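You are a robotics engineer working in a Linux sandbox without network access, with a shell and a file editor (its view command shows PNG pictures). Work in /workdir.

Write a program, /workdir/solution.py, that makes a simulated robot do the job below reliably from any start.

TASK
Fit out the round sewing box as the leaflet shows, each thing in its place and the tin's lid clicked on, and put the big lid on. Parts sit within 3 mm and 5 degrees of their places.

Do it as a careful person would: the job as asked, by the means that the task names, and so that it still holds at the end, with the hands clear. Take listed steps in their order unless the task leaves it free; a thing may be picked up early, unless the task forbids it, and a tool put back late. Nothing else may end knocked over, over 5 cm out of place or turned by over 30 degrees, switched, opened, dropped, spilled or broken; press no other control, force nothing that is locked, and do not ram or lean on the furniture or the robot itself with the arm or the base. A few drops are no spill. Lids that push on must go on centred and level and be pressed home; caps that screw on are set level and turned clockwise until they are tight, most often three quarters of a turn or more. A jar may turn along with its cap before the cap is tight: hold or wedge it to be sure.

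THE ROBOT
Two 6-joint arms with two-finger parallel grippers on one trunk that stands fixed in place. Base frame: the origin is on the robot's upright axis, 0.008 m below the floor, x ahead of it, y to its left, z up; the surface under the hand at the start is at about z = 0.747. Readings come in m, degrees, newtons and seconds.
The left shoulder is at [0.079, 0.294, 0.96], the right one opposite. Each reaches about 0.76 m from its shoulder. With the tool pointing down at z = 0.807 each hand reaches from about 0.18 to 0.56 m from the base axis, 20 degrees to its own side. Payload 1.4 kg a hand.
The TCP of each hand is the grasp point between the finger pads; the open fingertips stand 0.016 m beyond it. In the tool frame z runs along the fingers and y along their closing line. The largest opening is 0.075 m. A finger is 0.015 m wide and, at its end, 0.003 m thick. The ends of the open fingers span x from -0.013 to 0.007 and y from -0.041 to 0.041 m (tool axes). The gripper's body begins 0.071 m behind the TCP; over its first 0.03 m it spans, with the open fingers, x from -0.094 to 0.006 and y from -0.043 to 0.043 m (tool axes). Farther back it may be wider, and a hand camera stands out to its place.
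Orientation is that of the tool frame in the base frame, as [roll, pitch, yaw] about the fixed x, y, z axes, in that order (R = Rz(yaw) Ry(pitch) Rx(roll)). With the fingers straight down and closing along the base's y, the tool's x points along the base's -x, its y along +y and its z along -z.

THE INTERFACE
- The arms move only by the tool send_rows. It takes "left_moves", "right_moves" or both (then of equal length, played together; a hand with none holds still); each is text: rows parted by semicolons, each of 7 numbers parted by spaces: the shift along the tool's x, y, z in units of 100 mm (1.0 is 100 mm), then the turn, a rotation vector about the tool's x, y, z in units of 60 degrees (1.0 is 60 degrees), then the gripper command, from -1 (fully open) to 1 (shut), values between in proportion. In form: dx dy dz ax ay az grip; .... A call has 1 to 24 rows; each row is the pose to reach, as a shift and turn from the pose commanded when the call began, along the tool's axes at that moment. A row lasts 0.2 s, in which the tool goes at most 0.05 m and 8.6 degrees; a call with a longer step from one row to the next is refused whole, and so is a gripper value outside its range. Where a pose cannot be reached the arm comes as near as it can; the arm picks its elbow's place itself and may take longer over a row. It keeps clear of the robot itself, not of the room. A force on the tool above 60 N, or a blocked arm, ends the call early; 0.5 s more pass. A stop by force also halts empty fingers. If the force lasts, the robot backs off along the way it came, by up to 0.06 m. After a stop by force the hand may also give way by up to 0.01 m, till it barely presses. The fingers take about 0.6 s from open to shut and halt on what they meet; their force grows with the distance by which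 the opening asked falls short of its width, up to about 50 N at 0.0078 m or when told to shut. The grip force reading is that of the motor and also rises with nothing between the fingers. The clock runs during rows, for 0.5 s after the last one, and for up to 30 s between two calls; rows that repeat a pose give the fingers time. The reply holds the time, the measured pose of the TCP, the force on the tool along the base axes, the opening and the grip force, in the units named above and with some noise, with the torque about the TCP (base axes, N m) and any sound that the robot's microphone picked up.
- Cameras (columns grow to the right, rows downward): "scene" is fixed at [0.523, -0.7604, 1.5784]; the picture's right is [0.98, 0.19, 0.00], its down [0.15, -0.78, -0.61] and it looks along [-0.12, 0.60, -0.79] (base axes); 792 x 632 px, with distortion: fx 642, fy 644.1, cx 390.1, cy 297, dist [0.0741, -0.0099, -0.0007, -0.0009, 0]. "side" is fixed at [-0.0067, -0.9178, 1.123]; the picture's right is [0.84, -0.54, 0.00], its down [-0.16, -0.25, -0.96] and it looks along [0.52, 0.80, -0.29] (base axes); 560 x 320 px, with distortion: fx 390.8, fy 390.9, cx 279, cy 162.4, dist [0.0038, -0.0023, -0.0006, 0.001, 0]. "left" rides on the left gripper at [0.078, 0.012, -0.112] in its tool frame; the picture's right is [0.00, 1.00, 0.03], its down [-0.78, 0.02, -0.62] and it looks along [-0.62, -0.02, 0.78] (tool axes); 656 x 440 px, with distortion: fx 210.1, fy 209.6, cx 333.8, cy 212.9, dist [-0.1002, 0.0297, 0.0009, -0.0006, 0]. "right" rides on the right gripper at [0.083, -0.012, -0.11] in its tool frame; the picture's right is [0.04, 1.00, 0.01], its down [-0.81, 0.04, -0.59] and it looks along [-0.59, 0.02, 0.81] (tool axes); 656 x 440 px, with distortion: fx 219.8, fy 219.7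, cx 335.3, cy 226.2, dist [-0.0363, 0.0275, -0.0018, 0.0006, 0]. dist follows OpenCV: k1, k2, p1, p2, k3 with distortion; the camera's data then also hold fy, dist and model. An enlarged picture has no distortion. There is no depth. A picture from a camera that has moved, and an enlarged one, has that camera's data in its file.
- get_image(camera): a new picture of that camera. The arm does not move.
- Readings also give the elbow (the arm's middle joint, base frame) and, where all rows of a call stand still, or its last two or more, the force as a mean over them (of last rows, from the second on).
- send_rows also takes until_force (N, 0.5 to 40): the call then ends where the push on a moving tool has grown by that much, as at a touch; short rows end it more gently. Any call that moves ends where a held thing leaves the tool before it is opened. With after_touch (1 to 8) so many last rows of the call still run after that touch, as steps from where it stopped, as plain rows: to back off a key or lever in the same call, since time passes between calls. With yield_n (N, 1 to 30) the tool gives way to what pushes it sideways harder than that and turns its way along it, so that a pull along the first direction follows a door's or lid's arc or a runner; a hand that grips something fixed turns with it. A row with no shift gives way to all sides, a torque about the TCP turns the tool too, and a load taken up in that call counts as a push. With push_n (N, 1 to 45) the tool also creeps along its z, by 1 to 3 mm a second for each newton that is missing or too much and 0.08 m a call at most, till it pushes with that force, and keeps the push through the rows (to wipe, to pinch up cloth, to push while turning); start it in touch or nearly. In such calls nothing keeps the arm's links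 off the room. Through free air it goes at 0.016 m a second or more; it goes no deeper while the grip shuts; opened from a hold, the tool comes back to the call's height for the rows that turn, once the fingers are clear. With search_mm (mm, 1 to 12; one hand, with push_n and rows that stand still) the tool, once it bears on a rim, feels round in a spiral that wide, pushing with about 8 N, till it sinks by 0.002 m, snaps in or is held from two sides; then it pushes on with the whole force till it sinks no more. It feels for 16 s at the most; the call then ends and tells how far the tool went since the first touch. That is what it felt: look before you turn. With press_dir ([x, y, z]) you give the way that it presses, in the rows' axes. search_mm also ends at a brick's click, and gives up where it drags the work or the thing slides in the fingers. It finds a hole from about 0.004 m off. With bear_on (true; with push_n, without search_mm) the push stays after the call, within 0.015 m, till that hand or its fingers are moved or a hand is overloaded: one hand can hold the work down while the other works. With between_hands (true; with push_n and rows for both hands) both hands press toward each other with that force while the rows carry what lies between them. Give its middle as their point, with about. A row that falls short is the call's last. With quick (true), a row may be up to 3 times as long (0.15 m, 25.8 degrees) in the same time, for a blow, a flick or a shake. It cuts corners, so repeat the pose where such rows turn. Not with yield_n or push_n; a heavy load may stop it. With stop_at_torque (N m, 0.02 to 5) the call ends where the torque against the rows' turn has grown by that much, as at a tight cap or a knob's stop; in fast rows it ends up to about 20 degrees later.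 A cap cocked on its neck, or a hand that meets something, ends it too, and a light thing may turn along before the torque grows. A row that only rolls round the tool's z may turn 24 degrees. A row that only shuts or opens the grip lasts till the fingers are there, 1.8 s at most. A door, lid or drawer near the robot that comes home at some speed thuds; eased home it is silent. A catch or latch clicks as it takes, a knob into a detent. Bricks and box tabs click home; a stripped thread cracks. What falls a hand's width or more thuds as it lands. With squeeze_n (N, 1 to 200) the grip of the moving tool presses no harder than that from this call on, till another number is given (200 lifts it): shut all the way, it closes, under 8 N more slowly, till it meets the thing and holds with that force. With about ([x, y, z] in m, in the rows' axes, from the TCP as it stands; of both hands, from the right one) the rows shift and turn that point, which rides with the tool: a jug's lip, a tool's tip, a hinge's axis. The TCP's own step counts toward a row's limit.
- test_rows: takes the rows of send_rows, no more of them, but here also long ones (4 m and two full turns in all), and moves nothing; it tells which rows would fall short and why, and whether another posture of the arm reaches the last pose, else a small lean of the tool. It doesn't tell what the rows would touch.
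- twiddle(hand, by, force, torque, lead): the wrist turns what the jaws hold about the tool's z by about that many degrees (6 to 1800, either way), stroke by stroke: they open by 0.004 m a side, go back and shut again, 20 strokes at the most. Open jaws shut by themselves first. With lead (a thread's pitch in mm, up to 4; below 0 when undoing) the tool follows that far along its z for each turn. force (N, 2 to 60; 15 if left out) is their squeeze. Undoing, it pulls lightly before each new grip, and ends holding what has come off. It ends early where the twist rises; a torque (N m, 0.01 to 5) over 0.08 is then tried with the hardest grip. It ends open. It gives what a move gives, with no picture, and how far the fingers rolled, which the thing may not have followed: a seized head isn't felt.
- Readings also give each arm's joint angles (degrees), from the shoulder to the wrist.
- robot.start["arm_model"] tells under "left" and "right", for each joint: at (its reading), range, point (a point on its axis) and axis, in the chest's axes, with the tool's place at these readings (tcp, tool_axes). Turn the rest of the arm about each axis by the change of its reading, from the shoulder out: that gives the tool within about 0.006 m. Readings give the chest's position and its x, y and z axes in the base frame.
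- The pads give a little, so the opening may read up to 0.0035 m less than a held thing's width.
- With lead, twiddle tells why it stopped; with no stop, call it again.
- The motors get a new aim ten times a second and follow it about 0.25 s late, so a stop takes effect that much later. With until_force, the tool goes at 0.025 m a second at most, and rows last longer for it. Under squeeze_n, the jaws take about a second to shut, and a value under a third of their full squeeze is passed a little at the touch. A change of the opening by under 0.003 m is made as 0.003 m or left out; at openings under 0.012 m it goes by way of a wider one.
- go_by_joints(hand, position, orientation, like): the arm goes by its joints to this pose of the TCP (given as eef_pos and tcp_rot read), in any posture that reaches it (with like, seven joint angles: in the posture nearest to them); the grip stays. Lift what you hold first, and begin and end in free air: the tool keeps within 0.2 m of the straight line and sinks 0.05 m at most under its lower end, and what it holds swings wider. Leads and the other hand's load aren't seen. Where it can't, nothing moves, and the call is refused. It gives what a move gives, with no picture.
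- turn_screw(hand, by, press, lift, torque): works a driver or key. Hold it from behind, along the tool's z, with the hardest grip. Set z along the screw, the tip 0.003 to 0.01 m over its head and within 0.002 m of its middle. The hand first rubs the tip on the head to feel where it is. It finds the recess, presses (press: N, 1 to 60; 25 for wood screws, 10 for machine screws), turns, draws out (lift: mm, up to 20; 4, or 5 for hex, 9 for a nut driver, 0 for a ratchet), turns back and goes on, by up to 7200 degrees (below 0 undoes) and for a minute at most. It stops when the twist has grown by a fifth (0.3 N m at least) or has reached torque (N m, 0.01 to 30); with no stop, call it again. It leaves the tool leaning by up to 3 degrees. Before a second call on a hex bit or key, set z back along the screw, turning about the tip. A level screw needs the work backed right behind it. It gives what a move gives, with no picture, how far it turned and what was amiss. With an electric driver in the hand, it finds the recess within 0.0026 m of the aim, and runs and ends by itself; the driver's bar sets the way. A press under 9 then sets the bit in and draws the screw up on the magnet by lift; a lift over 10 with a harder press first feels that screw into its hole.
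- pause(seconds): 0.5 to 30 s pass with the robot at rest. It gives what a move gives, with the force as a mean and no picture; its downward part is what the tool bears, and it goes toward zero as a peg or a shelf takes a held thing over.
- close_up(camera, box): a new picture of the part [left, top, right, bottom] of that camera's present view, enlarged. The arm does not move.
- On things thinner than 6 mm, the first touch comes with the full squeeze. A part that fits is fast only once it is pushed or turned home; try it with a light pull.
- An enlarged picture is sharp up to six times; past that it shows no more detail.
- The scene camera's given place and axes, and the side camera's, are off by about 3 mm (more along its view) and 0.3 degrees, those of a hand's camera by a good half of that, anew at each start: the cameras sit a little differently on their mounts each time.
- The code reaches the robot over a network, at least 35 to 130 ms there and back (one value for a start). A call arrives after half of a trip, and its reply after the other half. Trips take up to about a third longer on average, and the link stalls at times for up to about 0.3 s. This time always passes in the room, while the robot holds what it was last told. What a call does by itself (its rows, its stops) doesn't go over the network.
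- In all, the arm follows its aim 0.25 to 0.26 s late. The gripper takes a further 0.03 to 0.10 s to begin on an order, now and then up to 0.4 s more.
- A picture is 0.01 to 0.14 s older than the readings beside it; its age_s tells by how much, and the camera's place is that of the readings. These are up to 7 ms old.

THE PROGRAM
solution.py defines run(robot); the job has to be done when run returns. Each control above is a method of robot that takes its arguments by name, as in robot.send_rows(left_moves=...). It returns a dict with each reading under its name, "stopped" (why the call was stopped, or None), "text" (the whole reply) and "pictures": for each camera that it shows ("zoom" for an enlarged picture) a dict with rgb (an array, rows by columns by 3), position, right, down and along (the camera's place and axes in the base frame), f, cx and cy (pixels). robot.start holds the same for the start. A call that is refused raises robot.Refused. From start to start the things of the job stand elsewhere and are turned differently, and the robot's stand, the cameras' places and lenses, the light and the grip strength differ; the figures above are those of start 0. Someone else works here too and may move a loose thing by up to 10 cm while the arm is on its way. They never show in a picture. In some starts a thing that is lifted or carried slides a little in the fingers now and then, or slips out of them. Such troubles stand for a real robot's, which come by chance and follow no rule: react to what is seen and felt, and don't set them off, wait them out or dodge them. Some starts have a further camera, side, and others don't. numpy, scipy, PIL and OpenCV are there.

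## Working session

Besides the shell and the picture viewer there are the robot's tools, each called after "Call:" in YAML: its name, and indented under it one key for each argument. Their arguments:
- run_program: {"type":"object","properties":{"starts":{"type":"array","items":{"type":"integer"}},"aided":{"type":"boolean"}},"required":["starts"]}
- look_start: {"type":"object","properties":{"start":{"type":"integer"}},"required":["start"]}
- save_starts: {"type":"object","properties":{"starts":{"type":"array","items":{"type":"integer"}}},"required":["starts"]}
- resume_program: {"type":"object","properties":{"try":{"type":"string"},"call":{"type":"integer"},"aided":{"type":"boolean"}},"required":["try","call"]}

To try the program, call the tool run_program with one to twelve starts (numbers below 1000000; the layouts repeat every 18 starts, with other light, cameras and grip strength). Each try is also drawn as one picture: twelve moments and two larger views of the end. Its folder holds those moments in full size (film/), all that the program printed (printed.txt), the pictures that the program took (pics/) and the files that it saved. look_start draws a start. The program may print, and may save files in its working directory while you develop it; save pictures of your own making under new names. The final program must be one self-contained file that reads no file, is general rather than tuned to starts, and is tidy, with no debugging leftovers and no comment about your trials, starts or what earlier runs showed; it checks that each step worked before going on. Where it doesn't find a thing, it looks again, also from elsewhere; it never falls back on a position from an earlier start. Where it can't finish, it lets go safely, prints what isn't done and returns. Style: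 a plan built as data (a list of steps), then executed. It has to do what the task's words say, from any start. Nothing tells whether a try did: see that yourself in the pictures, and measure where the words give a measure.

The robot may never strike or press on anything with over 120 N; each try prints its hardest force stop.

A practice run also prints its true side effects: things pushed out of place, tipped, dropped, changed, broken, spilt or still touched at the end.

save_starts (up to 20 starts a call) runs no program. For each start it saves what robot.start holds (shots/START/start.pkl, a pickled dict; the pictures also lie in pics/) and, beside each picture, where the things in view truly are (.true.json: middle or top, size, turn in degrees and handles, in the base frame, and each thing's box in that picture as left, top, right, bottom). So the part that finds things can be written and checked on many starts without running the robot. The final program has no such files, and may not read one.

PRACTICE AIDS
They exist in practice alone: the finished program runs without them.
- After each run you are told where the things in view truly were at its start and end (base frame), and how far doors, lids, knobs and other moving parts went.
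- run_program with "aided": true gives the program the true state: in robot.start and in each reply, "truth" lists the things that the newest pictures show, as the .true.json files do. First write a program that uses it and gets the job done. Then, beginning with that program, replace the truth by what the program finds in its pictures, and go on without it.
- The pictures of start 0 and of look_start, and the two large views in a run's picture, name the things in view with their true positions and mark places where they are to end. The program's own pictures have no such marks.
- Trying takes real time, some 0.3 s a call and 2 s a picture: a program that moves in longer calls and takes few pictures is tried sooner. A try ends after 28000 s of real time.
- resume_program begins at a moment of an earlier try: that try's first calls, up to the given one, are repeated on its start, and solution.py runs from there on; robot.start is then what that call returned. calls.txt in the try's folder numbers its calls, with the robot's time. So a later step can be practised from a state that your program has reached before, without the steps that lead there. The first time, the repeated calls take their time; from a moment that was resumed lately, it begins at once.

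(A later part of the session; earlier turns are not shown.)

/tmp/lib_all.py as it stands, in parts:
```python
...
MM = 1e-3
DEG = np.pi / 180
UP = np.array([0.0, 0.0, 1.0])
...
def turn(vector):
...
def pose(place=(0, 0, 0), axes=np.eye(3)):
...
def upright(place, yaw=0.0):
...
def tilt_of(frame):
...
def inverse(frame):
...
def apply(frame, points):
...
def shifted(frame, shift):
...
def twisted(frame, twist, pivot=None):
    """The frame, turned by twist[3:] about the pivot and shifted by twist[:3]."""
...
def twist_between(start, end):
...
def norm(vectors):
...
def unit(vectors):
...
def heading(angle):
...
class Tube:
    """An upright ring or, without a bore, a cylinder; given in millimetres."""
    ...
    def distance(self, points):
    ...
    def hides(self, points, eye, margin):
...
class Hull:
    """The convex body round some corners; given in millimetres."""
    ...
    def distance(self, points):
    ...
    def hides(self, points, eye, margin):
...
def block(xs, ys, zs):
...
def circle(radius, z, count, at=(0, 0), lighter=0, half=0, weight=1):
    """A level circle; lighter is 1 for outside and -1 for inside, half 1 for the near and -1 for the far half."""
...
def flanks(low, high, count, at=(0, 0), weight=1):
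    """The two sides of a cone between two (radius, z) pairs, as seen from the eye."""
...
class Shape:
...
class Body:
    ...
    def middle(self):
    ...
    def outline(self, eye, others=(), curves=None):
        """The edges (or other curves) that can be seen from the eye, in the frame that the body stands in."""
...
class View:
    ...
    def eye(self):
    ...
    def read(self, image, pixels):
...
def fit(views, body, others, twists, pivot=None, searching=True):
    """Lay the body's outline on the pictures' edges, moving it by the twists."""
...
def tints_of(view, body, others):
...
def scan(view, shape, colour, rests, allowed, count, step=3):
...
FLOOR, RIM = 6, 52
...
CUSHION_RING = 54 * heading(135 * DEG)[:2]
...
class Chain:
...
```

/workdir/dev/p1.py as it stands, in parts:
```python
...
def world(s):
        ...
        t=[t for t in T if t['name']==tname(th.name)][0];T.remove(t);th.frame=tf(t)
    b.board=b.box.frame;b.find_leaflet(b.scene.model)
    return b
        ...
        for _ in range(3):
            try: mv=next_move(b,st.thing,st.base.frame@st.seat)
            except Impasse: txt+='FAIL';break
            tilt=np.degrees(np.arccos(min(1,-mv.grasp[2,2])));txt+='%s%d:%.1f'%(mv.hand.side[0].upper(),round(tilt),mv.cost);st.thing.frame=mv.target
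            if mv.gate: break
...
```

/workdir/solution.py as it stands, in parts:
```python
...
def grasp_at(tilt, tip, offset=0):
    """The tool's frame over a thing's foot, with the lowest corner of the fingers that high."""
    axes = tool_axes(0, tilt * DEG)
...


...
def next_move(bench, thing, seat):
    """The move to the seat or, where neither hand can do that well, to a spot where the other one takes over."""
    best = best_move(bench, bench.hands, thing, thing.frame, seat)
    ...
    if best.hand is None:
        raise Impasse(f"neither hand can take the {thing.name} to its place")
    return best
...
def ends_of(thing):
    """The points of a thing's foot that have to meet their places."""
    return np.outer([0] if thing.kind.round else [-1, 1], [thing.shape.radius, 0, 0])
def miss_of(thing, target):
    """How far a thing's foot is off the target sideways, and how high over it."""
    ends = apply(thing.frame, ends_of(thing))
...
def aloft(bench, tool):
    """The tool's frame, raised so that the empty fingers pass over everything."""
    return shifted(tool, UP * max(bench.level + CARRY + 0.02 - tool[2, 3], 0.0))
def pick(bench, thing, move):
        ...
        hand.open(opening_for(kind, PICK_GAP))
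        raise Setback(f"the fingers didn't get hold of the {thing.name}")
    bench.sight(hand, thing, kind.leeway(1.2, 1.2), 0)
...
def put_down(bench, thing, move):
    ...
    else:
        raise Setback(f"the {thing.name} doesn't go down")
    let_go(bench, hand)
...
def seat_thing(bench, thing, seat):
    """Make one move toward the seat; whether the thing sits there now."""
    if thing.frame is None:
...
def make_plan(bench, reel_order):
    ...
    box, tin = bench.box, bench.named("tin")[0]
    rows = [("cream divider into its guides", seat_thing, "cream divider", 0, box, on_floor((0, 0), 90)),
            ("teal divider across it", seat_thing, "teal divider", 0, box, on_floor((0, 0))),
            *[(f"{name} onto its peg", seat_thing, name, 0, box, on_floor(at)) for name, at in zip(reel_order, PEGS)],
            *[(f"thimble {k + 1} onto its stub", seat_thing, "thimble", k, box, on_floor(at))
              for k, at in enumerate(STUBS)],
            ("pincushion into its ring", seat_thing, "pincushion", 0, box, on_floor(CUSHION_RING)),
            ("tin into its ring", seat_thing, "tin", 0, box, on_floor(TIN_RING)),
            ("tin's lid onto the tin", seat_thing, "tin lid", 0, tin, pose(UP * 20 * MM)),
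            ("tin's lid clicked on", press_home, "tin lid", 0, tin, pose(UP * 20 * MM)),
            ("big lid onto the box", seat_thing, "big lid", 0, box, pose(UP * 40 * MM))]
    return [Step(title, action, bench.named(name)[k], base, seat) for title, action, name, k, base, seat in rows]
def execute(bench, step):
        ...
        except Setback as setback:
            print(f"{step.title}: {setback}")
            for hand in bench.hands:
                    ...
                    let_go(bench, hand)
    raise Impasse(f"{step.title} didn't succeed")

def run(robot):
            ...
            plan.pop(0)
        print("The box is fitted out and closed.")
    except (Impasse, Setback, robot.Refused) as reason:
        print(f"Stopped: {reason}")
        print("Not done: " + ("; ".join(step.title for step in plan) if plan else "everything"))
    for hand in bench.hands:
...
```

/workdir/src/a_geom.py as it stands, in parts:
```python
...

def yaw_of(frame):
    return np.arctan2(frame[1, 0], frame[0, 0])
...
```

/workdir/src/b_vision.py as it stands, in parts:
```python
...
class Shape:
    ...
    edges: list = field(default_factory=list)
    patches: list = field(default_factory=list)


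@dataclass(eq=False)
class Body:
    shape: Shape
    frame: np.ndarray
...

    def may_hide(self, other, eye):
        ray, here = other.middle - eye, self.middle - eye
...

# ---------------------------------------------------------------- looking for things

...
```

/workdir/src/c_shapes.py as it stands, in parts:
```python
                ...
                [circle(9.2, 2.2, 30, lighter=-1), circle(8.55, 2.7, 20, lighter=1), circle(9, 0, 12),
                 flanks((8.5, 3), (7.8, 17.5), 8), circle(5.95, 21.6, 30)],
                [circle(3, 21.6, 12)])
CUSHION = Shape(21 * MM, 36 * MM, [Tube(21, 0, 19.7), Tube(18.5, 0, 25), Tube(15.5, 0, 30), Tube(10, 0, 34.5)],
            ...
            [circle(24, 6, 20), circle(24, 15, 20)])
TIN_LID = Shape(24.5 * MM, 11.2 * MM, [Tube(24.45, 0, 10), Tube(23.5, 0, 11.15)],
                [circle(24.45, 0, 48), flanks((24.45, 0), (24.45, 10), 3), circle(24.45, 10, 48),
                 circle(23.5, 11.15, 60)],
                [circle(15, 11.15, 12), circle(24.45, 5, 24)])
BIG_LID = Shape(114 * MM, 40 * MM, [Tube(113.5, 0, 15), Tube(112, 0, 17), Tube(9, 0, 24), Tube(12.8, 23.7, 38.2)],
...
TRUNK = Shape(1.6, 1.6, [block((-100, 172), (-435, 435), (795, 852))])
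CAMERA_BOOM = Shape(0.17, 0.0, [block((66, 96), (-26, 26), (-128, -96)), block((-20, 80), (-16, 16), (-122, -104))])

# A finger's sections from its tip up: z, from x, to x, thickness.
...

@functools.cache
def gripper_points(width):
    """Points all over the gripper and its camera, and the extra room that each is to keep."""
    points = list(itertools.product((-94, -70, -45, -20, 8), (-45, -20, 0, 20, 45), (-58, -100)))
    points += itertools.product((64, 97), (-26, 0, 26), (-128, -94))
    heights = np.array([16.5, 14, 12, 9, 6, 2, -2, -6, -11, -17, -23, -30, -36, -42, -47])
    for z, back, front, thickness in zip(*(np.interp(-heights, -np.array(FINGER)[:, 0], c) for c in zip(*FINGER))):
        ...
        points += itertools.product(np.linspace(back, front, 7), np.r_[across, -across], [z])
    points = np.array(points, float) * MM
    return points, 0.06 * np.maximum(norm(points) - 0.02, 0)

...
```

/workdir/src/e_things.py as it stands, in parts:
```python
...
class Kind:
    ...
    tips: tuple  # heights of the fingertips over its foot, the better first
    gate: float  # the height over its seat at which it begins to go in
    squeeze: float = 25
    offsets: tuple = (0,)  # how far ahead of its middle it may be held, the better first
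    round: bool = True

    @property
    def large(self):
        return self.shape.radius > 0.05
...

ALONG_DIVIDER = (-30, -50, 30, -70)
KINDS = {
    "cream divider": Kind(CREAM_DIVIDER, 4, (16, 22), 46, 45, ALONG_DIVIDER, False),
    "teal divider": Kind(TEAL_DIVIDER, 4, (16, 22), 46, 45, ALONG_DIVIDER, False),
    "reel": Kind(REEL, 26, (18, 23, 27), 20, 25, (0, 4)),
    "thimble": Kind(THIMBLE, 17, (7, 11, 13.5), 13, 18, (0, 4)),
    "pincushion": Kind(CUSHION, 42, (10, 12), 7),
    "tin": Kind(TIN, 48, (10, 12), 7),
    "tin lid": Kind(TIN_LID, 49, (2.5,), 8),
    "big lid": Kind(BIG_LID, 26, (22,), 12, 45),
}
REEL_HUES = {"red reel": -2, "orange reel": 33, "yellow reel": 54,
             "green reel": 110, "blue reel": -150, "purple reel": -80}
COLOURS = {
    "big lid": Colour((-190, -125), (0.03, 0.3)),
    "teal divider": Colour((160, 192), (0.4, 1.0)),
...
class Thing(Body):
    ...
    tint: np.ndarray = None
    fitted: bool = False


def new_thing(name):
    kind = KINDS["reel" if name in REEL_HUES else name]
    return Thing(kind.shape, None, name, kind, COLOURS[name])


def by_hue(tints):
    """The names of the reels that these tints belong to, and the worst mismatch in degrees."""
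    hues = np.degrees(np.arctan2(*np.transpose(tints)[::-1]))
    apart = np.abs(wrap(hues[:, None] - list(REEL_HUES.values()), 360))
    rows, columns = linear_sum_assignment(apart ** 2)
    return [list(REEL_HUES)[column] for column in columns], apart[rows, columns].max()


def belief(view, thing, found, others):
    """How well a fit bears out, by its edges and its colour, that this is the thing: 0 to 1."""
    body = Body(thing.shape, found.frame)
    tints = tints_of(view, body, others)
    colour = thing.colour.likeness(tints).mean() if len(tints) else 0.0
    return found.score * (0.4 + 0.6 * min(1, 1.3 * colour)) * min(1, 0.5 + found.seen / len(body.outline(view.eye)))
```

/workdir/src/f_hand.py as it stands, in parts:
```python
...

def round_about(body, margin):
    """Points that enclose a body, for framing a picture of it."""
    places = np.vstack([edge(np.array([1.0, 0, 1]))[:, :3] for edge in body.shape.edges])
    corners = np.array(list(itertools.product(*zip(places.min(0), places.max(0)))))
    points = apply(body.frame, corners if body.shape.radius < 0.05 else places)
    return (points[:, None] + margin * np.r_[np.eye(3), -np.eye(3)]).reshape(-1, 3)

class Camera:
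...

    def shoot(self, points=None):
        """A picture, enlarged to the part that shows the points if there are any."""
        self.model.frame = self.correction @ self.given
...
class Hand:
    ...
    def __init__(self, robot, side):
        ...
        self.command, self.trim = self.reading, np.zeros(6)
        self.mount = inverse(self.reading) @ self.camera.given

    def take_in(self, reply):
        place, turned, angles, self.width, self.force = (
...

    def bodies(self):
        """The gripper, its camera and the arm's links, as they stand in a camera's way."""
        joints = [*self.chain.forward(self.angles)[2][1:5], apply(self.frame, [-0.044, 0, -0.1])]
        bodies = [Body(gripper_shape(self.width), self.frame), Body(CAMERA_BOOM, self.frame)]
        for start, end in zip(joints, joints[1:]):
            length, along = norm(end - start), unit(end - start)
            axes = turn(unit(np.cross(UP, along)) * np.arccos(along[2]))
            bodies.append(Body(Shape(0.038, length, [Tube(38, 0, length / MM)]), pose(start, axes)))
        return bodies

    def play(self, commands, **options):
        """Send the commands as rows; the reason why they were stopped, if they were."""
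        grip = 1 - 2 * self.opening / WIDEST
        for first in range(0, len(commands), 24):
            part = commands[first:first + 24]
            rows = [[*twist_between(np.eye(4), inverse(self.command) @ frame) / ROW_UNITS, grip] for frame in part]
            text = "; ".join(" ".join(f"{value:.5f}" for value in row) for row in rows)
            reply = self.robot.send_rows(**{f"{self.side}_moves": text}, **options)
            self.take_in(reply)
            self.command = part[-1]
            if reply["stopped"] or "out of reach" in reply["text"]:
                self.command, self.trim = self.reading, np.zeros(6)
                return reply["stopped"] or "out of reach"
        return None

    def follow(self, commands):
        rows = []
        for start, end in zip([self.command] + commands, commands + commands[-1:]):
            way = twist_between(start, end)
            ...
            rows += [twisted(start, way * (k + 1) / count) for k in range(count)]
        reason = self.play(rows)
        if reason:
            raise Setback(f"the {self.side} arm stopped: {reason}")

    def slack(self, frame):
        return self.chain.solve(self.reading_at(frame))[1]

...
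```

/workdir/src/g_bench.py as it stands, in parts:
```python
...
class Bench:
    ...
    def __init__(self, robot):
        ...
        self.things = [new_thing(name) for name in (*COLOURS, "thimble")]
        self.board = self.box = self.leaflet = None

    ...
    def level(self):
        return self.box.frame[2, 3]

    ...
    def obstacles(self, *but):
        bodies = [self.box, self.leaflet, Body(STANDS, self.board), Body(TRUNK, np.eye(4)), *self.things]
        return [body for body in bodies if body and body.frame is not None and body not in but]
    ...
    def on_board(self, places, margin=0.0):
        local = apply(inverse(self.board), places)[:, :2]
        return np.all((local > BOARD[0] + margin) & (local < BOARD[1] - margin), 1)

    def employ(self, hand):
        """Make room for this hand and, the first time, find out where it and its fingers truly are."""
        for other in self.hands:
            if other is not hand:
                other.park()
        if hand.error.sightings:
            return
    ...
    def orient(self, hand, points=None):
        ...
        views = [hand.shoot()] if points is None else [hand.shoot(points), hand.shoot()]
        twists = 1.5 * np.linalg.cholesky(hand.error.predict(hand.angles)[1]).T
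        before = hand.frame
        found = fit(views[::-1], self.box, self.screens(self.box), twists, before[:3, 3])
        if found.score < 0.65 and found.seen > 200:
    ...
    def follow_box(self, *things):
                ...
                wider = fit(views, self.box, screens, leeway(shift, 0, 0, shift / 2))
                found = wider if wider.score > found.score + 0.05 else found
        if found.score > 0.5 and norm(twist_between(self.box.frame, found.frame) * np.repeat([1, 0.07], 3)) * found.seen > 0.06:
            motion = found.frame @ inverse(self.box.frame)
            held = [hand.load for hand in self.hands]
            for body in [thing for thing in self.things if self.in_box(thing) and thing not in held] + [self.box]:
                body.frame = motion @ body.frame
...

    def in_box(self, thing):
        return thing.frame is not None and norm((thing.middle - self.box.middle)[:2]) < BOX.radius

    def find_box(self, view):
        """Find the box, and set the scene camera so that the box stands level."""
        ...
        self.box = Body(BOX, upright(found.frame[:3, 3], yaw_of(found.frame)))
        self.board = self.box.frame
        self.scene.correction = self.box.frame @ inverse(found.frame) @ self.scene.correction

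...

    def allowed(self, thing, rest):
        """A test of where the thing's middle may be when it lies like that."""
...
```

View /workdir/v/a.png

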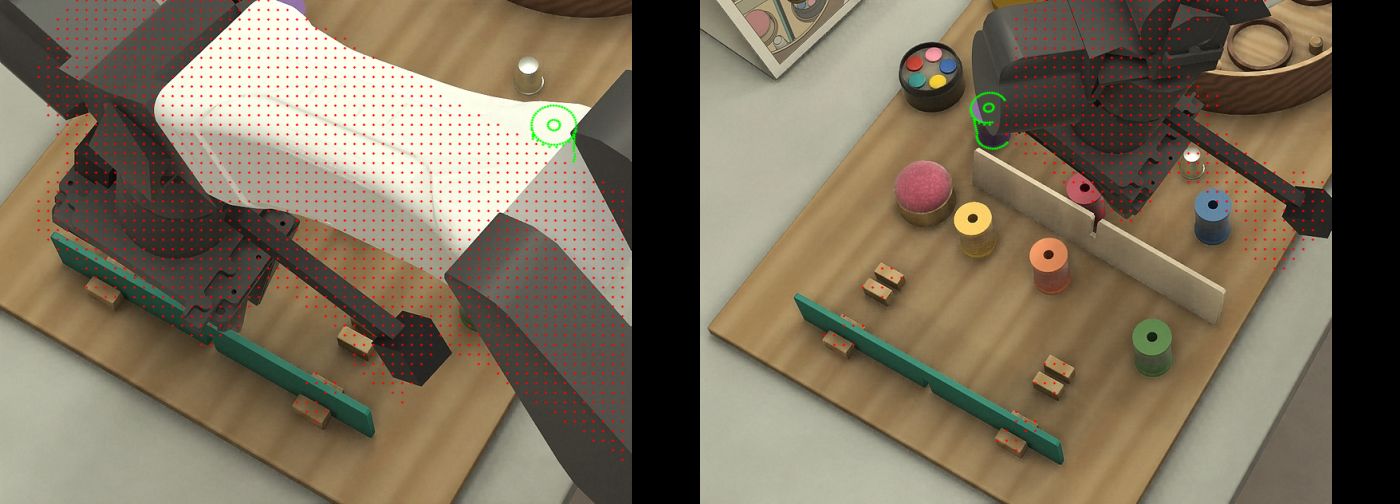

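```bash
cd /workdir; cp -r src /tmp/src_009; ./py - <<'E'
from ed import F
with F('a') as e:
    e.r('''def yaw_of(frame):''','''def tipped(lean, radius):
    """The frame of a round thing that has tipped toward x over the edge of its foot."""
    return twisted(np.eye(4), np.array([0, 0, 0, 0, lean, 0]), np.array([radius * np.sign(lean), 0, 0]))


def yaw_of(frame):''')
with F('b') as e:
    e.r('''    patches: list = field(default_factory=list)
''','''    patches: list = field(default_factory=list)

    @functools.cached_property
    def skin(self):
        return np.vstack([edge(np.array([1.0, 0, 0.3]))[:, :3] for edge in self.edges])
''')
    e.f("may_hide",'''
    def lowest(self):
        return apply(self.frame, self.shape.skin)[:, 2].min()

    def may_hide(self, other, eye):
        ray, here = other.middle - eye, self.middle - eye
        return norm(here - ray * np.clip(here @ ray / (ray @ ray), 0, 1)) < self.extent + other.extent
''')
    e.r("    def lowest","    @property\n    def lowest")
    e.r('''# ---------------------------------------------------------------- looking for things''','''def refit(views, body, others, twists, pivot=None):
    """Fit the body close to where it is thought to be, and farther off only if that fits clearly better."""
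    best = fit(views, body, others, twists, pivot, searching=False)
    for wider, first in itertools.product((1.5, 5), range(len(views))):
        if 0 < best.score < (0.82 if wider < 2 else 0.72):
            found = fit(views[first:] + views[:first], body, others, wider * twists, pivot)
            if found.score > best.score + 0.02 * wider and found.seen > 0.6 * best.seen:
                best = found
    return best


# ---------------------------------------------------------------- looking for things''')
with F('c') as e:
    e.r('''CAMERA_BOOM = Shape(0.17, 0.0, [block((66, 96), (-26, 26), (-128, -96)), block((-20, 80), (-16, 16), (-122, -104))])
''','''CAMERA_CASE = np.array(list(itertools.product((-11, 0, 11), (-11, 0, 11), (-22, -2)))) * MM
''')
    e.r('''@functools.cache
def gripper_points(width):
    """Points all over the gripper and its camera, and the extra room that each is to keep."""''','''def camera_shape(mount):
    """A hand's camera and its boom, in the tool's frame."""
    case = apply(mount, CAMERA_CASE) / MM
    x, y, z = case.mean(0)
    return Shape(0.18, 0.0, [Hull(case), block((-20, x), (y - 8, y + 8), (z - 6, z + 4))])


@functools.cache
def gripper_points(width):
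    """Points all over the gripper."""''')
    e.r("    points += itertools.product((64, 97), (-26, 0, 26), (-128, -94))\n","")
    e.r('''    points = np.array(points, float) * MM
    return points, 0.06 * np.maximum(norm(points) - 0.02, 0)''','''    return np.array(points, float) * MM''')
    e.r('''[Tube(24.45, 0, 10), Tube(23.5, 0, 11.15)],
                [circle(24.45, 0, 48), flanks((24.45, 0), (24.45, 10), 3), circle(24.45, 10, 48),
                 circle(23.5, 11.15, 60)],
                [circle(15, 11.15, 12), circle(24.45, 5, 24)])''','''[Tube(24.45, 0, 10, 22.6), Tube(23.5, 8, 11.15)],
                [circle(24.45, 0, 48), flanks((24.45, 0), (24.45, 10), 3), circle(24.45, 10, 48),
                 circle(23.5, 11.15, 60), circle(22.6, 0, 48), circle(22.6, 8, 60)],
                [circle(15, 11.15, 12), circle(15, 8, 12), circle(24.45, 5, 24)])''')
    e.r("circle(5.95, 21.6, 30)],\n                [circle(3, 21.6, 12)])","circle(5.95, 21.6, 30)],\n                [circle(3, 21.6, 12), circle(8.2, 10, 8), circle(8, 0, 4)])")
with F('e') as e:
    e.r('''    gate: float  # the height over its seat at which it begins to go in
''','''    gate: float  # the height over its seat at which it begins to go in
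    leans: tuple  # the degrees by which it may lie tipped after a fall
''')
    e.f("leeway","")
    a=e.s.index("ALONG_DIVIDER = ");b=e.s.index("REEL_HUES = ")
    e.s=e.s[:a].rstrip('\n')+'''


ALONG_DIVIDER = (-30, -50, 30, -70)
KINDS = {
    "cream divider": Kind(CREAM_DIVIDER, 4, (16, 22), 46, (90, -90), 45, ALONG_DIVIDER, False),
    "teal divider": Kind(TEAL_DIVIDER, 4, (16, 22), 46, (90, -90), 45, ALONG_DIVIDER, False),
    "reel": Kind(REEL, 26, (18, 23, 27), 20, (90, 60, 30), 25, (0, 4)),
    "thimble": Kind(THIMBLE, 16.5, (7, 11, 13), 13, (93, 180, 60, 30, 125), 18, (0, 4)),
    "pincushion": Kind(CUSHION, 42, (10, 12), 7, (90, 25, 55, 130, 180)),
    "tin": Kind(TIN, 48, (10, 12), 7, (90, 20, 45, 180)),
    "tin lid": Kind(TIN_LID, 49, (2.5,), 8, (20, 40, 60, 85, 180)),
    "big lid": Kind(BIG_LID, 26, (22,), 12, (12,), 45),
}
'''+e.s[b:]
    e.r('''    fitted: bool = False
''','''    fitted: bool = False
    clicked: bool = False
    last_seen: np.ndarray = None

    @property
    def fallen(self):
        return tilt_of(self.frame) > 20 * DEG

    def leeway(self, shift, height, lean=0.0, spin=1.5):
        if self.fallen:
            return leeway(shift, height, 2, 3)
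        return leeway(shift, height, lean, 0 if self.kind.round else spin)

    def frames_alike(self):
        """Its frame and, for a reel, the one that stands it on its other end."""
        flip = pose(UP * self.shape.height, turn([0, np.pi, 0]))
        return [self.frame] + [self.frame @ flip] * (self.shape is REEL)

    def rests(self, lean, level):
        """The frames in which it can lie at that level, tipped by so many degrees."""
        if self.kind.round:
            tip, yaws = turn([0, lean * DEG, 0]), range(0, 360, 15) if lean % 180 else (0,)
        else:
            tip, yaws = turn([lean * DEG, 0, 0]), range(-90, 90, 4)
        height = level - Body(self.shape, pose(axes=tip)).lowest
        return [pose(UP * height, turn(UP * yaw * DEG) @ tip) for yaw in yaws]

    def lose(self):
        self.last_seen, self.frame, self.fitted = self.middle, None, False
''')
with F('f') as e:
    e.f("round_about",'''
def round_about(body, margin):
    """Points that enclose a body, for framing a picture of it."""
    points = apply(body.frame, body.shape.skin[::3])
    return (points[:, None] + margin * np.r_[np.eye(3), -np.eye(3)]).reshape(-1, 3)
''')
    e.r('''        self.mount = inverse(self.reading) @ self.camera.given
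''','''        self.mount = inverse(self.reading) @ self.camera.given
        self.boom = camera_shape(self.mount)
''')
    e.f("bodies",'''
    def bodies(self):
        """The gripper, its camera and the arm's links, as they stand in a camera's way."""
        _, rates, (_, shoulder, elbow, wrist, motor, _) = self.chain.forward(self.angles)
        crook = elbow + 0.23 * np.cross(wrist - elbow, rates[3:, 2])
        joints = [shoulder, elbow, crook, wrist, motor, apply(self.frame, [-0.044, 0, -0.13])]
        bodies = [Body(gripper_shape(self.width), self.frame), Body(self.boom, self.frame @ inverse(self.fingers))]
        for start, end in zip(joints, joints[1:]):
            length, along = norm(end - start) + 0.07, unit(end - start)
            frame = pose(start - 0.035 * along, turn(unit(np.cross(UP, along)) * np.arccos(along[2])))
            bodies.append(Body(Shape(0.044, length, [Tube(44, 0, length / MM)]), frame))
        return bodies

    def points(self, opening):
        """Points all over the gripper and its camera, and the extra room that each is to keep."""
        points = np.vstack([gripper_points(opening), apply(self.mount, CAMERA_CASE)])
        return points, 0.05 * np.maximum(norm(points) - 0.02, 0)

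    def holds(self, thing):
        """Whether the fingers stand as far apart as the thing is wide."""
        return -min(5, 0.9 * thing.kind.width) < self.width / MM - thing.kind.width < 3

    def check_load(self):
        if self.load and not self.holds(self.load):
            thing, self.load = self.load, None
            thing.lose()
            raise Setback(f"the {thing.name} slipped out of the fingers")
''')
    e.r('''        reason = self.play(rows)
        if reason:
''','''        reason = self.play(rows)
        if reason and self.load:
            self.play([self.command] * 4)
        self.check_load()
        if reason:
''')
with F('g') as e:
    e.r('''        self.board = self.box.frame
''','''        self.board = Body(STANDS, self.box.frame)
''')
    e.r("Body(STANDS, self.board)","self.board")
    e.r("inverse(self.board)","inverse(self.board.frame)")
    e.r("return self.box.frame[2, 3]","return self.board.frame[2, 3]")
    e.r('''    def employ(self, hand):''','''    def in_box(self, body):
        return body.frame is not None and norm((body.middle - self.box.middle)[:2]) < BOX.radius

    def ground(self, body):
        """The height of the box's floor, the board or the table under the body."""
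        if self.in_box(body):
            return self.level + FLOOR * MM
        return self.level - (0 if self.on_board(body.middle[None])[0] else BOARD_THICKNESS)

    def other(self, hand):
        return self.hands[1 - self.hands.index(hand)]

    def clear(self):
        for hand in self.hands:
            hand.park()

    def employ(self, hand):''')
    e.r('''        for other in self.hands:
            if other is not hand:
                other.park()
        if hand.error''','''        self.other(hand).park()
        if hand.error''')
    e.r('''    def in_box(self, thing):
        return thing.frame is not None and norm((thing.middle - self.box.middle)[:2]) < BOX.radius

''','')
    e.r('''                found = wider if wider.score > found.score + 0.05 else found
''','''                found = wider if wider.score > found.score + 0.05 else found
        if found.score < 0.5 and found.seen > 60:
            anew = self.scan_box(self.scene.shoot(), self.box.frame, 0.15, screens)
            found = anew if anew.score > 0.65 and anew.seen > 100 else found
''')
    e.f("find_box",'''
    def scan_box(self, view, guess, within, screens):
        rests = [guess @ upright((0, 0, 0), yaw * DEG) for yaw in (0, -15, 15)]
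        frames = scan(view, BOX, None, rests, lambda places: norm((places - guess[:3, 3])[:, :2]) < within, 6)
        return max((fit([view], Body(BOX, frame), screens, leeway(4, 0 if self.box else 4, 0, 5))
                    for frame in frames + [guess]), key=lambda found: found.score)

    def find_box(self):
        """Find the box, and set the scene camera so that the box stands level."""
        for level in (0.755, 0.735, 0.775):
            rough = self.scan_box(self.scene.shoot(), upright((0.45, 0, level)), 0.45, []).frame
            near = self.scene.shoot(round_about(Body(BOX, rough), 0.01))
            found = max((fit([near], Body(BOX, rough @ upright((0, 0, 0), yaw * DEG)), [], leeway(4, 4, 0.3, 3))
                         for yaw in (0, -10, 10)), key=lambda found: found.score)
            if found.score > SURE:
                self.box = Body(BOX, upright(found.frame[:3, 3], yaw_of(found.frame)))
                self.board = Body(STANDS, self.box.frame)
                self.scene.correction = self.box.frame @ inverse(found.frame) @ self.scene.correction
                return
        raise Impasse("the box isn't to be seen")
''')
    a=e.s.index("    def allowed(self")
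    e.s=e.s[:a]+'''    def allowed(self, thing, anywhere):
        """A test of where the thing's middle may be: on the bare board, or anywhere near that is free."""
        bodies = self.obstacles(thing, self.leaflet, self.board)

        def test(places):
            free = self.on_board(places, -0.2 if anywhere else -0.01)
            for body in () if anywhere and thing.kind.large else bodies:
                feet = places[free] * [1, 1, 0] + UP * (self.level + (19 if anywhere else 3) * MM)
                free[free] &= body.distance(feet, 0.01) > (-3 if anywhere else 2) * MM
            return free
        return test

    def perch(self, view, thing, frame, screens):
        """Fit a thing that may lie on others: higher than it seems from the scene camera, and aslant."""
        body = Body(thing.shape, frame)
        ray = unit(self.scene.model.eye - body.middle)
        lean = 4 if thing.kind.large else 8
        twists = np.vstack([leeway(2, 2, lean, lean), np.r_[ray * 15 * MM, 0, 0, 0]])
        raised = Body(thing.shape, shifted(frame, ray * 10 * MM))
        return fit([view], raised, screens, twists, raised.middle)

    def candidates(self, view, thing, lean, anywhere, screens):
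        """Fits of the thing, tipped by about the lean, where the picture looks most like it."""
        rests, large = thing.rests(lean, self.level), thing.kind.large
        for frame in scan(view, thing.shape, thing.colour, rests, self.allowed(thing, anywhere), 3, 6 if large else 3):
            body = Body(thing.shape, frame)
            ray = view.eye - body.middle
            body.frame = shifted(frame, ray * anywhere * (self.ground(body) - self.level) / ray[2])
            yield fit([view], body, screens, leeway(2, 1, 0, 1.5 if large else 4 * (lean > 0)), body.middle)
            if anywhere:
                yield self.perch(view, thing, body.frame, screens)

    def spot(self, views, thing):
        """Search the pictures for the thing and note where it is, if they show it for sure."""
        screens, best = self.screens(thing), SURE
        for lean, anywhere in [(0, False), *((lean, True) for lean in (0, *thing.kind.leans))]:
            if best > (SURE if thing.last_seen is None else 0.78):
                break
            for view in views:
                for found in self.candidates(view, thing, lean, anywhere, screens):
                    body = Body(thing.shape, found.frame)
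                    unusual = (lean > 0) + (abs(tilt_of(found.frame) / DEG - lean) > 0.1)
                    away = 0 if thing.last_seen is None else norm((body.middle - thing.last_seen)[:2])
                    worth = belief(view, thing, found, screens) - 0.04 * unusual - 0.05 * (away > 0.15)
                    if worth > best:
                        best, thing.frame = worth, found.frame
                        thing.frame = min(thing.frames_alike(), key=tilt_of)
                        tints = tints_of(view, body, screens)
                        thing.tint = np.median(tints, 0) if len(tints) else thing.tint

    def viewpoints(self):
        """Sets of pictures from one place after another: of where things went missing, and of the whole board."""
        self.clear()
        lost = [np.r_[thing.last_seen[:2], self.level] for thing in self.missing() if thing.last_seen is not None]
        square = np.array(list(itertools.product((-1, 1), (-1, 1), (0, 0.2))))
        if lost:
            self.follow_box()
            yield [self.scene.shoot(place + 0.13 * square) for place in lost]
        for xs in ((0.025,), (-0.1, 0.15)):
            yield [self.scene.shoot(apply(self.board.frame, 0.155 * square + [x, y, 0]))
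                   for x in xs for y in (-0.29, -0.08, 0.13, 0.31)]
        places = apply(self.board.frame, [(x, y, 0) for y in (0.3, 0.15, 0, -0.15, -0.3) for x in (-0.03, 0.17)])
        for place, tilt in [(place, tilt) for place in lost for tilt in (-25, 10)] + [(place, -10) for place in places]:
            hand = min(self.hands, key=lambda hand: norm(place - hand.chain.base))
            self.employ(hand)
            hand.travel(self.vantage(hand, place, 0.0, 0.14, tilt))
            yield self.orient(hand)[0]

    def missing(self):
        return [thing for thing in self.things if thing.frame is None]

    def find(self, wanted):
        """Look for all that isn't accounted for, till the wanted things are found."""
        for number, views in enumerate(self.viewpoints()):
            for thing in self.missing():
                self.spot(views, thing)
            if not self.missing() or (number > 0 and all(thing.frame is not None for thing in wanted)):
                return
        raise Impasse("not found: " + ", ".join(thing.name for thing in self.missing()))

    def survey(self):
        self.clear()
        self.find_box()
        self.find(self.things)
        reels = [thing for thing in self.things if thing.name in REEL_HUES]
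        for reel, name in zip(reels, by_hue([reel.tint for reel in reels])[0]):
            reel.name, reel.colour = name, COLOURS[name]
        for hand in self.hands[::-1]:
            self.employ(hand)

    def review(self, hand, target):
        """Make sure that the loose things round the hand are still where they were."""
        near = [thing for thing in self.things if thing.frame is not None and not thing.fitted
                and thing is not hand.load and norm(thing.middle - hand.frame[:3, 3]) < 0.24]
        views = self.orient(hand, round_about(target, 0.04))[0]
        views.append(self.scene.shoot(np.vstack([round_about(thing, 0.03) for thing in (target, *near)])))
        changed = [thing.name for thing in near if not self.confirm(views, thing)]
        if changed:
            raise Setback("no longer where it was: " + ", ".join(changed))

    def confirm(self, views, thing):
        """Whether the thing is where it was, as far as the pictures show; its frame is brought up to date."""
        screens, shown = self.screens(thing), False
        for view in views:
            found = fit([view], thing, screens, thing.leeway(2.5, 1), thing.middle)
            if found.seen < 0.5 * len(thing.outline(view.eye)):
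                continue
            if thing.last_seen is not None and found.score < 0.8 and view is not views[-1]:
                perched = self.perch(view, thing, thing.frame, screens)
                found = perched if perched.score > max(found.score + 0.1, SURE) else found
            shown = True
            if belief(view, thing, found, screens) > LIKELY:
                change, thing.frame = twist_between(thing.frame, found.frame), found.frame
                return norm(change[:3]) < 12 * MM and norm(change[3:5]) < 10 * DEG
        if shown:
            thing.lose()
        return not shown

    def sight(self, hand, thing, twists, least=LIKELY):
        """Measure from close by where a thing stands against the hand."""
        found = fit([hand.shoot(round_about(thing, 0.02))], thing, self.screens(thing), twists, thing.middle)
        if found.score < least and found.seen > 20:
            thing.lose()
            raise Setback(f"the {thing.name} isn't where it was")
        thing.frame = found.frame

    def inspect(self, hand, thing):
        """Measure where a thing has come to rest, with the hands out of the way if they hide it."""
        for hidden in (False, True):
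            if hidden:
                self.clear()
            views = self.follow_box(thing)
            if not hidden:
                (close, _), exact = self.orient(hand, round_about(thing, 0.025))
                views = [close] * (exact or not views) + views
            if views:
                found = refit(views, thing, self.screens(thing), thing.leeway(1.5, 1 if exact else 0.5, 0.7, 0.5))
                if found.score > 0.5 and found.seen > 35:
                    thing.frame = found.frame
                    return
        thing.lose()

    def watch(self, hand):
        """Measure how the hand holds its load, and where both are against the box."""
        thing = hand.load
        afar = self.follow_box(thing)
        (close, _), exact = self.orient(hand, round_about(thing, 0.025))
        rough = afar and not exact and self.in_box(thing)
        views = [close] if not thing.kind.large else afar if rough else [close] + afar
        axes = hand.frame[:3, :3].T
        turns = [1.5 * axes[1], 0.4 * np.cross(axes[1], thing.frame[:3, 2]), 0.4 * thing.frame[:3, 2] * (not thing.kind.round)]
        twists = block_diag(axes * np.array([[1], [0.5], [1]]) * MM, np.array(turns) * DEG)
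        found = refit(views, thing, self.screens(thing), twists, apply(hand.frame, PINCH))
        if found.score > LIKELY and found.seen > 30:
            thing.frame, hand.hold = found.frame, inverse(hand.frame) @ found.frame
        if rough and not thing.kind.large:
            found = fit(afar, thing, self.screens(thing), hand.doubt(), hand.frame[:3, 3], searching=False)
            if found.score > 0.7 and found.seen > 30:
                hand.learn(found.frame @ inverse(hand.hold), 4 * found.doubt)
'''
    e.r("        twists = 1.5 * np.linalg.cholesky(hand.error.predict(hand.angles)[1]).T\n","")
    e.r("self.screens(self.box), twists, before","self.screens(self.box), hand.doubt(), before")
with F('f') as e:
    e.r('''    def shoot(self, points=None):
        self.camera.given''','''    def doubt(self):
        """How far the hand may be from its frame, as twists."""
        return 1.5 * np.linalg.cholesky(self.error.predict(self.angles)[1]).T

    def shoot(self, points=None):
        self.camera.given''')
E
cat > src/h_plan.py <<'E'


# ---------------------------------------------------------------- choosing how to take hold

TILTS = (0, 8, 14, 20, 24, 27, 30, 34, 38, 42, 46, 50)
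WIDE_TILTS = (-30, -24, -16, -8, 0, 14, 27, 38, 44, 50)
SPINS = np.array([upright((0, 0, 0), yaw * DEG) for yaw in range(0, 360, 10)])
PICK_GAP, RELEASE_GAP = 5.5 * MM, 2.5 * MM
HOPELESS = 50.0


@dataclass
class Move:
    """Taking a thing somewhere. The grasp is the tool's frame in the thing's. The thing is let go at the
    release and comes to lie at the rest, both in the frame of the base."""
    cost: float
    hand: Hand = None
    grasp: np.ndarray = None
    base: Body = None
    release: np.ndarray = None
    rest: np.ndarray = None
    gate: float = 0

    @property
    def target(self):
        return self.base.frame @ self.release


def opening_for(thing, gap):
    return max(thing.kind.width * MM + 2 * gap, 14 * MM)


def grasp_at(tilt, tip, offset=0):
    """The tool's frame over a thing's foot, with the lowest corner of the fingers that high."""
    axes = tool_axes(0, tilt * DEG)
    lowest = ((np.array([[5, 0, 16.5], [-4, 0, 16.5]]) * MM - PINCH) @ axes[2]).min()
    return pose([offset * MM, 0, tip * MM - lowest], axes) @ pose(-PINCH)


def strain(slack):
    return 4 * (np.maximum(20 - slack, 0) / 20) ** 3 + 99 * (slack < 0)


def best_stance(bench, hand, thing, frame, grasp, opening, bound=HOPELESS, spins=None):
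    """The cost of having the grasp on the thing at that frame, and the spin of the frame that makes it least.
    What counts is the arm's reach, the room round the gripper and the camera's sight of the thing."""
    if spins is None:
        spins = SPINS if thing.kind.round else SPINS[::len(SPINS) // 2]
    tools = frame @ spins @ grasp
    way = unit((frame[:3, 3] - hand.chain.base) * [1, 1, 0])
    aside = np.arccos(np.clip(np.cross(tools[:, :3, 1], UP) @ way, -1, 1))
    slack = np.minimum(hand.chain.solve(tools)[1], hand.chain.solve(shifted(tools, UP * CARRY))[1])
    costs = 0.15 * aside ** 2 + 99 * (aside > 125 * DEG)
    keep = costs + strain(slack + 12) < bound
    best = bound, None
    if not keep.any():
        return best
    spins, tools, costs = spins[keep], tools[keep], costs[keep]
    points, extra = hand.points(opening)
    points = points @ tools[:, :3, :3].transpose(0, 2, 1) + tools[:, None, :3, 3]
    near = [body for body in bench.obstacles(thing) if norm(body.middle - frame[:3, 3]) < body.extent + 0.2]
    room = np.min([body.distance(points, 0.02) for body in near], 0)
    over_ground = points[..., 2] - min(frame[2, 3], bench.level) + 4 * MM - extra
    room = (np.minimum(room, over_ground) - extra).min(1) / MM
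    costs += (np.maximum(6 - room, 0) / 4) ** 2 + 3 * np.maximum(0.5 - room, 0) + 0.3 * np.exp(-np.maximum(room, 0) / 8)
    marks = apply(frame, np.outer([0.4, 0.7, 1, 1.3], UP * thing.shape.height))
    for k in np.argsort(costs):
        if costs[k] >= best[0]:
            break
        cost = costs[k] + strain(hand.slack(tools[k])) + strain(hand.slack(shifted(tools[k], UP * CARRY)) + 3)
        if cost < best[0]:
            cost += 1.5 * np.any([body.hides(marks, (tools[k] @ hand.mount)[:3, 3], 0) for body in near], 0).mean()
        if cost < best[0]:
            best = cost, spins[k]
    return best


def best_move(bench, thing, start, base, place, bound=HOPELESS):
    """The cheapest way for one of the hands to take the upright thing from the start to the place on the base."""
    kind, best = thing.kind, Move(bound)
    options = [(((tilt - 14) / 30) ** 2 + 0.3 * kind.tips.index(tip) ** 2 + 0.3 * kind.offsets.index(offset),
                tilt, tip, offset) for tilt, tip, offset in itertools.product(TILTS, kind.tips, kind.offsets)]
    for (cost, *option), hand in itertools.product(sorted(options), bench.hands):
        if cost >= best.cost:
            break
        grasp = grasp_at(*option)
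        picking, first = best_stance(bench, hand, thing, start, grasp, opening_for(thing, PICK_GAP), best.cost - cost)
        if first is None:
            continue
        cost += picking
        placing, last = best_stance(bench, hand, thing, base.frame @ place, grasp, opening_for(thing, RELEASE_GAP),
                                    best.cost - cost)
        if last is not None:
            release = place @ last @ inverse(first)
            best = Move(cost + placing, hand, first @ grasp, base, release, release)
    return best


def free_spots(bench, thing, count):
    """Frames on the board at which the thing can be set down, those that both hands reach easily first."""
    grid = np.mgrid[BOARD[0, 0]:BOARD[1, 0]:0.015, BOARD[0, 1]:BOARD[1, 1]:0.015, 0:1].reshape(3, -1).T
    places = apply(bench.board.frame, grid)
    along = [0] if thing.kind.round else np.linspace(-1, 1, 15) * thing.shape.radius
    girth = thing.shape.radius if thing.kind.round else 0
    feet = places[:, None] + np.outer(along, bench.board.frame[:3, 0]) + UP * 5 * MM
    room = np.min([body.distance(feet) for body in bench.obstacles(thing)], (0, 2)) - girth
    good = (room > 6 * MM) & bench.on_board(feet[:, 0], girth + 0.01) & bench.on_board(feet[:, -1], girth + 0.01)
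    reach = np.max([norm((places - hand.chain.base)[:, :2]) for hand in bench.hands], 0)
    costs = np.maximum(reach, 0.46) - 4 * np.minimum(room, 0.035)
    chosen = []
    for place in grid[good][np.argsort(costs[good])]:
        if len(chosen) < count and all(norm(place - other) > 0.04 + 0.01 * len(chosen) for other in chosen):
            chosen.append(place)
    return [pose(place) for place in chosen]


def best_release(bench, hand, thing, grasp, spots, bound=HOPELESS):
    """The cheapest way to set down a thing that is held by the grasp: upright or leaning so little that it
    rocks onto its foot, or else on its side."""
    squared = upright((0, 0, 0), np.arctan2(grasp[0, 1], grasp[1, 1]))
    slant = np.arctan2(-grasp[2, 0], -grasp[2, 2]) / DEG
    best = Move(bound)
    for lean in (0,) if thing.kind.large else (0, 8, -8, 14, -14, 20, -20, 90, -90):
        lying = abs(lean) == 90
        cost = 10 if lying else (lean / 12) ** 2
        tip = shifted(tipped(lean * DEG, thing.shape.radius),
                      [-lying * np.sign(lean) * (thing.shape.radius + thing.shape.height / 2), 0, 0]) @ squared
        for spot in spots if -35 < slant - lean < 58 else ():
            placing, spin = best_stance(bench, hand, thing, bench.board.frame @ spot, tip @ grasp,
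                                        opening_for(thing, RELEASE_GAP), best.cost - cost)
            if spin is not None:
                best = Move(cost + placing, hand, grasp, bench.board, spot @ spin @ tip,
                            spot @ spin @ (tip if lying else squared))
    return best


def righting_move(bench, thing):
    """The cheapest way to take up a fallen thing and stand it on a free spot, or at least lay it there."""
    best, best_frame = Move(HOPELESS), thing.frame
    spots = free_spots(bench, thing, 7)
    for frame, hand, tilt in itertools.product(thing.frames_alike(), bench.hands, WIDE_TILTS):
        held, axis = apply(frame, UP * (thing.kind.tips[0] + 4) * MM), frame[:3, 2]
        under = upright([*held[:2], thing.lowest], np.arctan2(axis[1], axis[0]))
        over = grasp_at(tilt, max((held[2] - thing.lowest) / MM - 7, 2))
        for spin in SPINS[::3] if axis[2] < -0.95 else SPINS[::len(SPINS) // 2]:
            picking, found = best_stance(bench, hand, thing, under, over, opening_for(thing, PICK_GAP), best.cost, spin[None])
            if found is not None:
                move = best_release(bench, hand, thing, inverse(frame) @ under @ spin @ over, spots, best.cost - picking)
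                if move.hand:
                    move.cost += picking
                    best, best_frame = move, frame
    thing.frame = best_frame
    return best


def relay_move(bench, thing, base, seat):
    """The move to the seat or, where neither hand can do that well, to a spot where the other one takes over."""
    best = best_move(bench, thing, thing.frame, base, seat)
    best.gate, total = thing.kind.gate, best.cost - 2.5
    for spot in free_spots(bench, thing, 4) if total > 0 else ():
        onward = best_move(bench, thing, bench.board.frame @ spot, base, seat, total)
        first = best_move(bench, thing, thing.frame, bench.board, spot, total - onward.cost)
        if first.hand:
            best, total = first, first.cost + onward.cost
    return best


def next_move(bench, thing, base, seat):
    move = righting_move(bench, thing) if thing.fallen else relay_move(bench, thing, base, seat)
    if move.hand is None:
        raise Impasse(f"neither hand can take the {thing.name} to its place")
    return move
E
cat > src/i_job.py <<'E'


# ---------------------------------------------------------------- handling

def ends_of(thing):
    """The points of a thing's foot that have to meet their places."""
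    return np.outer([0] if thing.kind.round else [-1, 1], [thing.shape.radius, 0, 0])


def miss_of(thing, target):
    """How far a thing's foot is off the target sideways, and how high over it."""
    ends = apply(thing.frame, ends_of(thing))
    places = apply(target, ends_of(thing))
    misses = min(ends - places, ends - places[::-1], key=lambda apart: norm(apart).sum())
    return norm(misses[:, :2]).max(), misses[:, 2].max()


def is_seated(thing, seat):
    if thing.frame is None:
        return False
    aside, over = miss_of(thing, seat)
    return aside < 3 * MM and over < 4 * MM and tilt_of(thing.frame) < (1.5 if thing.kind is KINDS["big lid"] else 5) * DEG


def aloft(bench, tool):
    """The tool's frame, raised so that the empty fingers pass over everything."""
    return shifted(tool, UP * max(bench.level + CARRY + 0.02 - tool[2, 3], 0.0))


def pick(bench, thing, move):
    hand = move.hand

    def over(height):
        return shifted(thing.frame @ move.grasp, UP * height)

    bench.employ(hand)
    hand.opening = opening_for(thing, PICK_GAP)
    clear = round_about(thing, 0.025)[:, 2].max() - over(0)[2, 3]
    hand.travel(aloft(bench, over(clear + 0.01)))
    bench.review(hand, thing)
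    hand.settle(over(clear), 2 * MM)
    bench.sight(hand, thing, thing.leeway(3, 1.5))
    hand.settle(over(clear - 4 * MM), 1.5 * MM)
    hand.settle(over(4 * MM), 2 * MM)
    bench.sight(hand, thing, thing.leeway(2, 1))
    hand.settle(over(0), 1.1 * MM)
    hand.shut(thing.kind.squeeze)
    if not hand.holds(thing):
        hand.open(opening_for(thing, PICK_GAP))
        raise Setback(f"the fingers didn't get hold of the {thing.name}")
    bench.sight(hand, thing, thing.leeway(1.2, 1.2), 0)
    hand.load, hand.hold = thing, inverse(hand.frame) @ thing.frame
    thing.fitted, thing.last_seen = False, None


def lift(bench, hand):
    """Lift the load clear of everything, and out from under the robot's own platform if need be."""
    thing, outward = hand.load, 0.0
    while Body(TRUNK, np.eye(4)).distance(round_about(thing, 0.0) + [outward, 0, 0.06]).min() < 0.015:
        outward += 0.005
    if outward:
        hand.glide(shifted(hand.frame, UP * 0.01), 0.008)
        hand.glide(shifted(hand.frame, [outward, 0, 0]), 0.012)
    hand.glide(carried(bench, hand, thing.frame), 0.015)


def carried(bench, hand, frame):
    """The tool's frame that holds the load over that frame, high enough to pass over everything."""
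    thing = hand.load
    height = bench.level + CARRY + 0.01 * thing.kind.large - Body(thing.shape, frame).lowest
    return shifted(frame, UP * height) @ inverse(hand.hold)


def carry(bench, move):
    hand, thing = move.hand, move.hand.load
    lift(bench, hand)
    hand.travel(carried(bench, hand, move.target))
    if thing.kind.large and bench.in_box(thing):
        bench.other(hand).look_on(bench.box.frame[:3, 3])
        bench.orient(bench.other(hand), round_about(bench.box, 0.01))
    bench.watch(hand)
    if not move.gate:
        bench.review(hand, thing)
    slide = twist_between(move.grasp, inverse(hand.hold))
    if norm(slide[:3]) > 3 * MM or norm(slide[3:]) > 4 * DEG:
        opening = opening_for(thing, RELEASE_GAP)
        if best_stance(bench, hand, thing, move.target, inverse(hand.hold), opening, move.cost + 8, SPINS[:1])[1] is None:
            raise Setback(f"the {thing.name} has slid too far in the fingers")
    if miss_of(thing, move.target)[0] > 6 * MM:
        hand.settle(carried(bench, hand, move.target), 3 * MM)
        bench.watch(hand)


def line_up(bench, move, nudge):
    """Bring the load close over its target, as the cameras measure it."""
    hand, thing = move.hand, move.hand.load
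    within, shift = (1 if move.gate else 2.5) * MM, nudge + UP * (move.gate + 5) * MM
    for _ in range(4):
        hand.settle(shifted(move.target, shift) @ inverse(hand.hold), 0.9 * within, apply(hand.hold, ends_of(thing)))
        bench.watch(hand)
        aside, over = miss_of(thing, shifted(move.target, shift))
        if aside < within and abs(over) < 2 * within:
            return


def lower(bench, move, nudge):
    """Lower the load to its target till it is there or something holds it up; whether it is there."""
    hand, thing, clicks = move.hand, move.hand.load, move.hand.clicks
    for number, height in enumerate([*np.arange(move.gate - 1, 0, -5), -3]):
        aim = shifted(move.target, nudge + UP * height * MM)
        hand.glide(aim @ inverse(hand.hold), 3 * MM)
        if thing.kind.large and number in (1, 3) and height > 0:
            bench.watch(hand)
        if miss_of(thing, aim)[1] > 6.5 * MM:
            break
        hand.steer(aim @ inverse(hand.hold), 0.25, level=True)
    bench.watch(hand)
    thing.clicked = hand.clicks > clicks
    return thing.clicked or miss_of(thing, move.target)[1] < (max(3.5, move.gate / 4) if move.gate else 8) * MM


def let_go(bench, hand):
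    thing, hand.load = hand.load, None
    if thing:
        hand.open(opening_for(thing, RELEASE_GAP))
        hand.glide(shifted(hand.frame, UP * 0.03), 0.008)
    hand.glide(aloft(bench, hand.frame))


def put_down(bench, move):
    thing = move.hand.load
    carry(bench, move)
    for attempt in range(6):
        nudge = heading(2.4 * attempt) * 0.6 * MM * np.sqrt(max(attempt - 1, 0))
        line_up(bench, move, nudge)
        if lower(bench, move, nudge):
            break
    else:
        raise Setback(f"the {thing.name} doesn't go down")
    rest = shifted(move.base.frame @ move.rest, (thing.frame - move.target)[:3, 3] * [1, 1, 0])
    let_go(bench, move.hand)
    thing.frame = rest
    bench.inspect(move.hand, thing)


def free_hand(bench, hand):
    """Set down what the hand holds on a free spot, and rise clear of the work."""
    for _ in range(3):
        try:
            if hand.load:
                move = best_release(bench, hand, hand.load, inverse(hand.hold), free_spots(bench, hand.load, 10))
                if move.hand:
                    put_down(bench, move)
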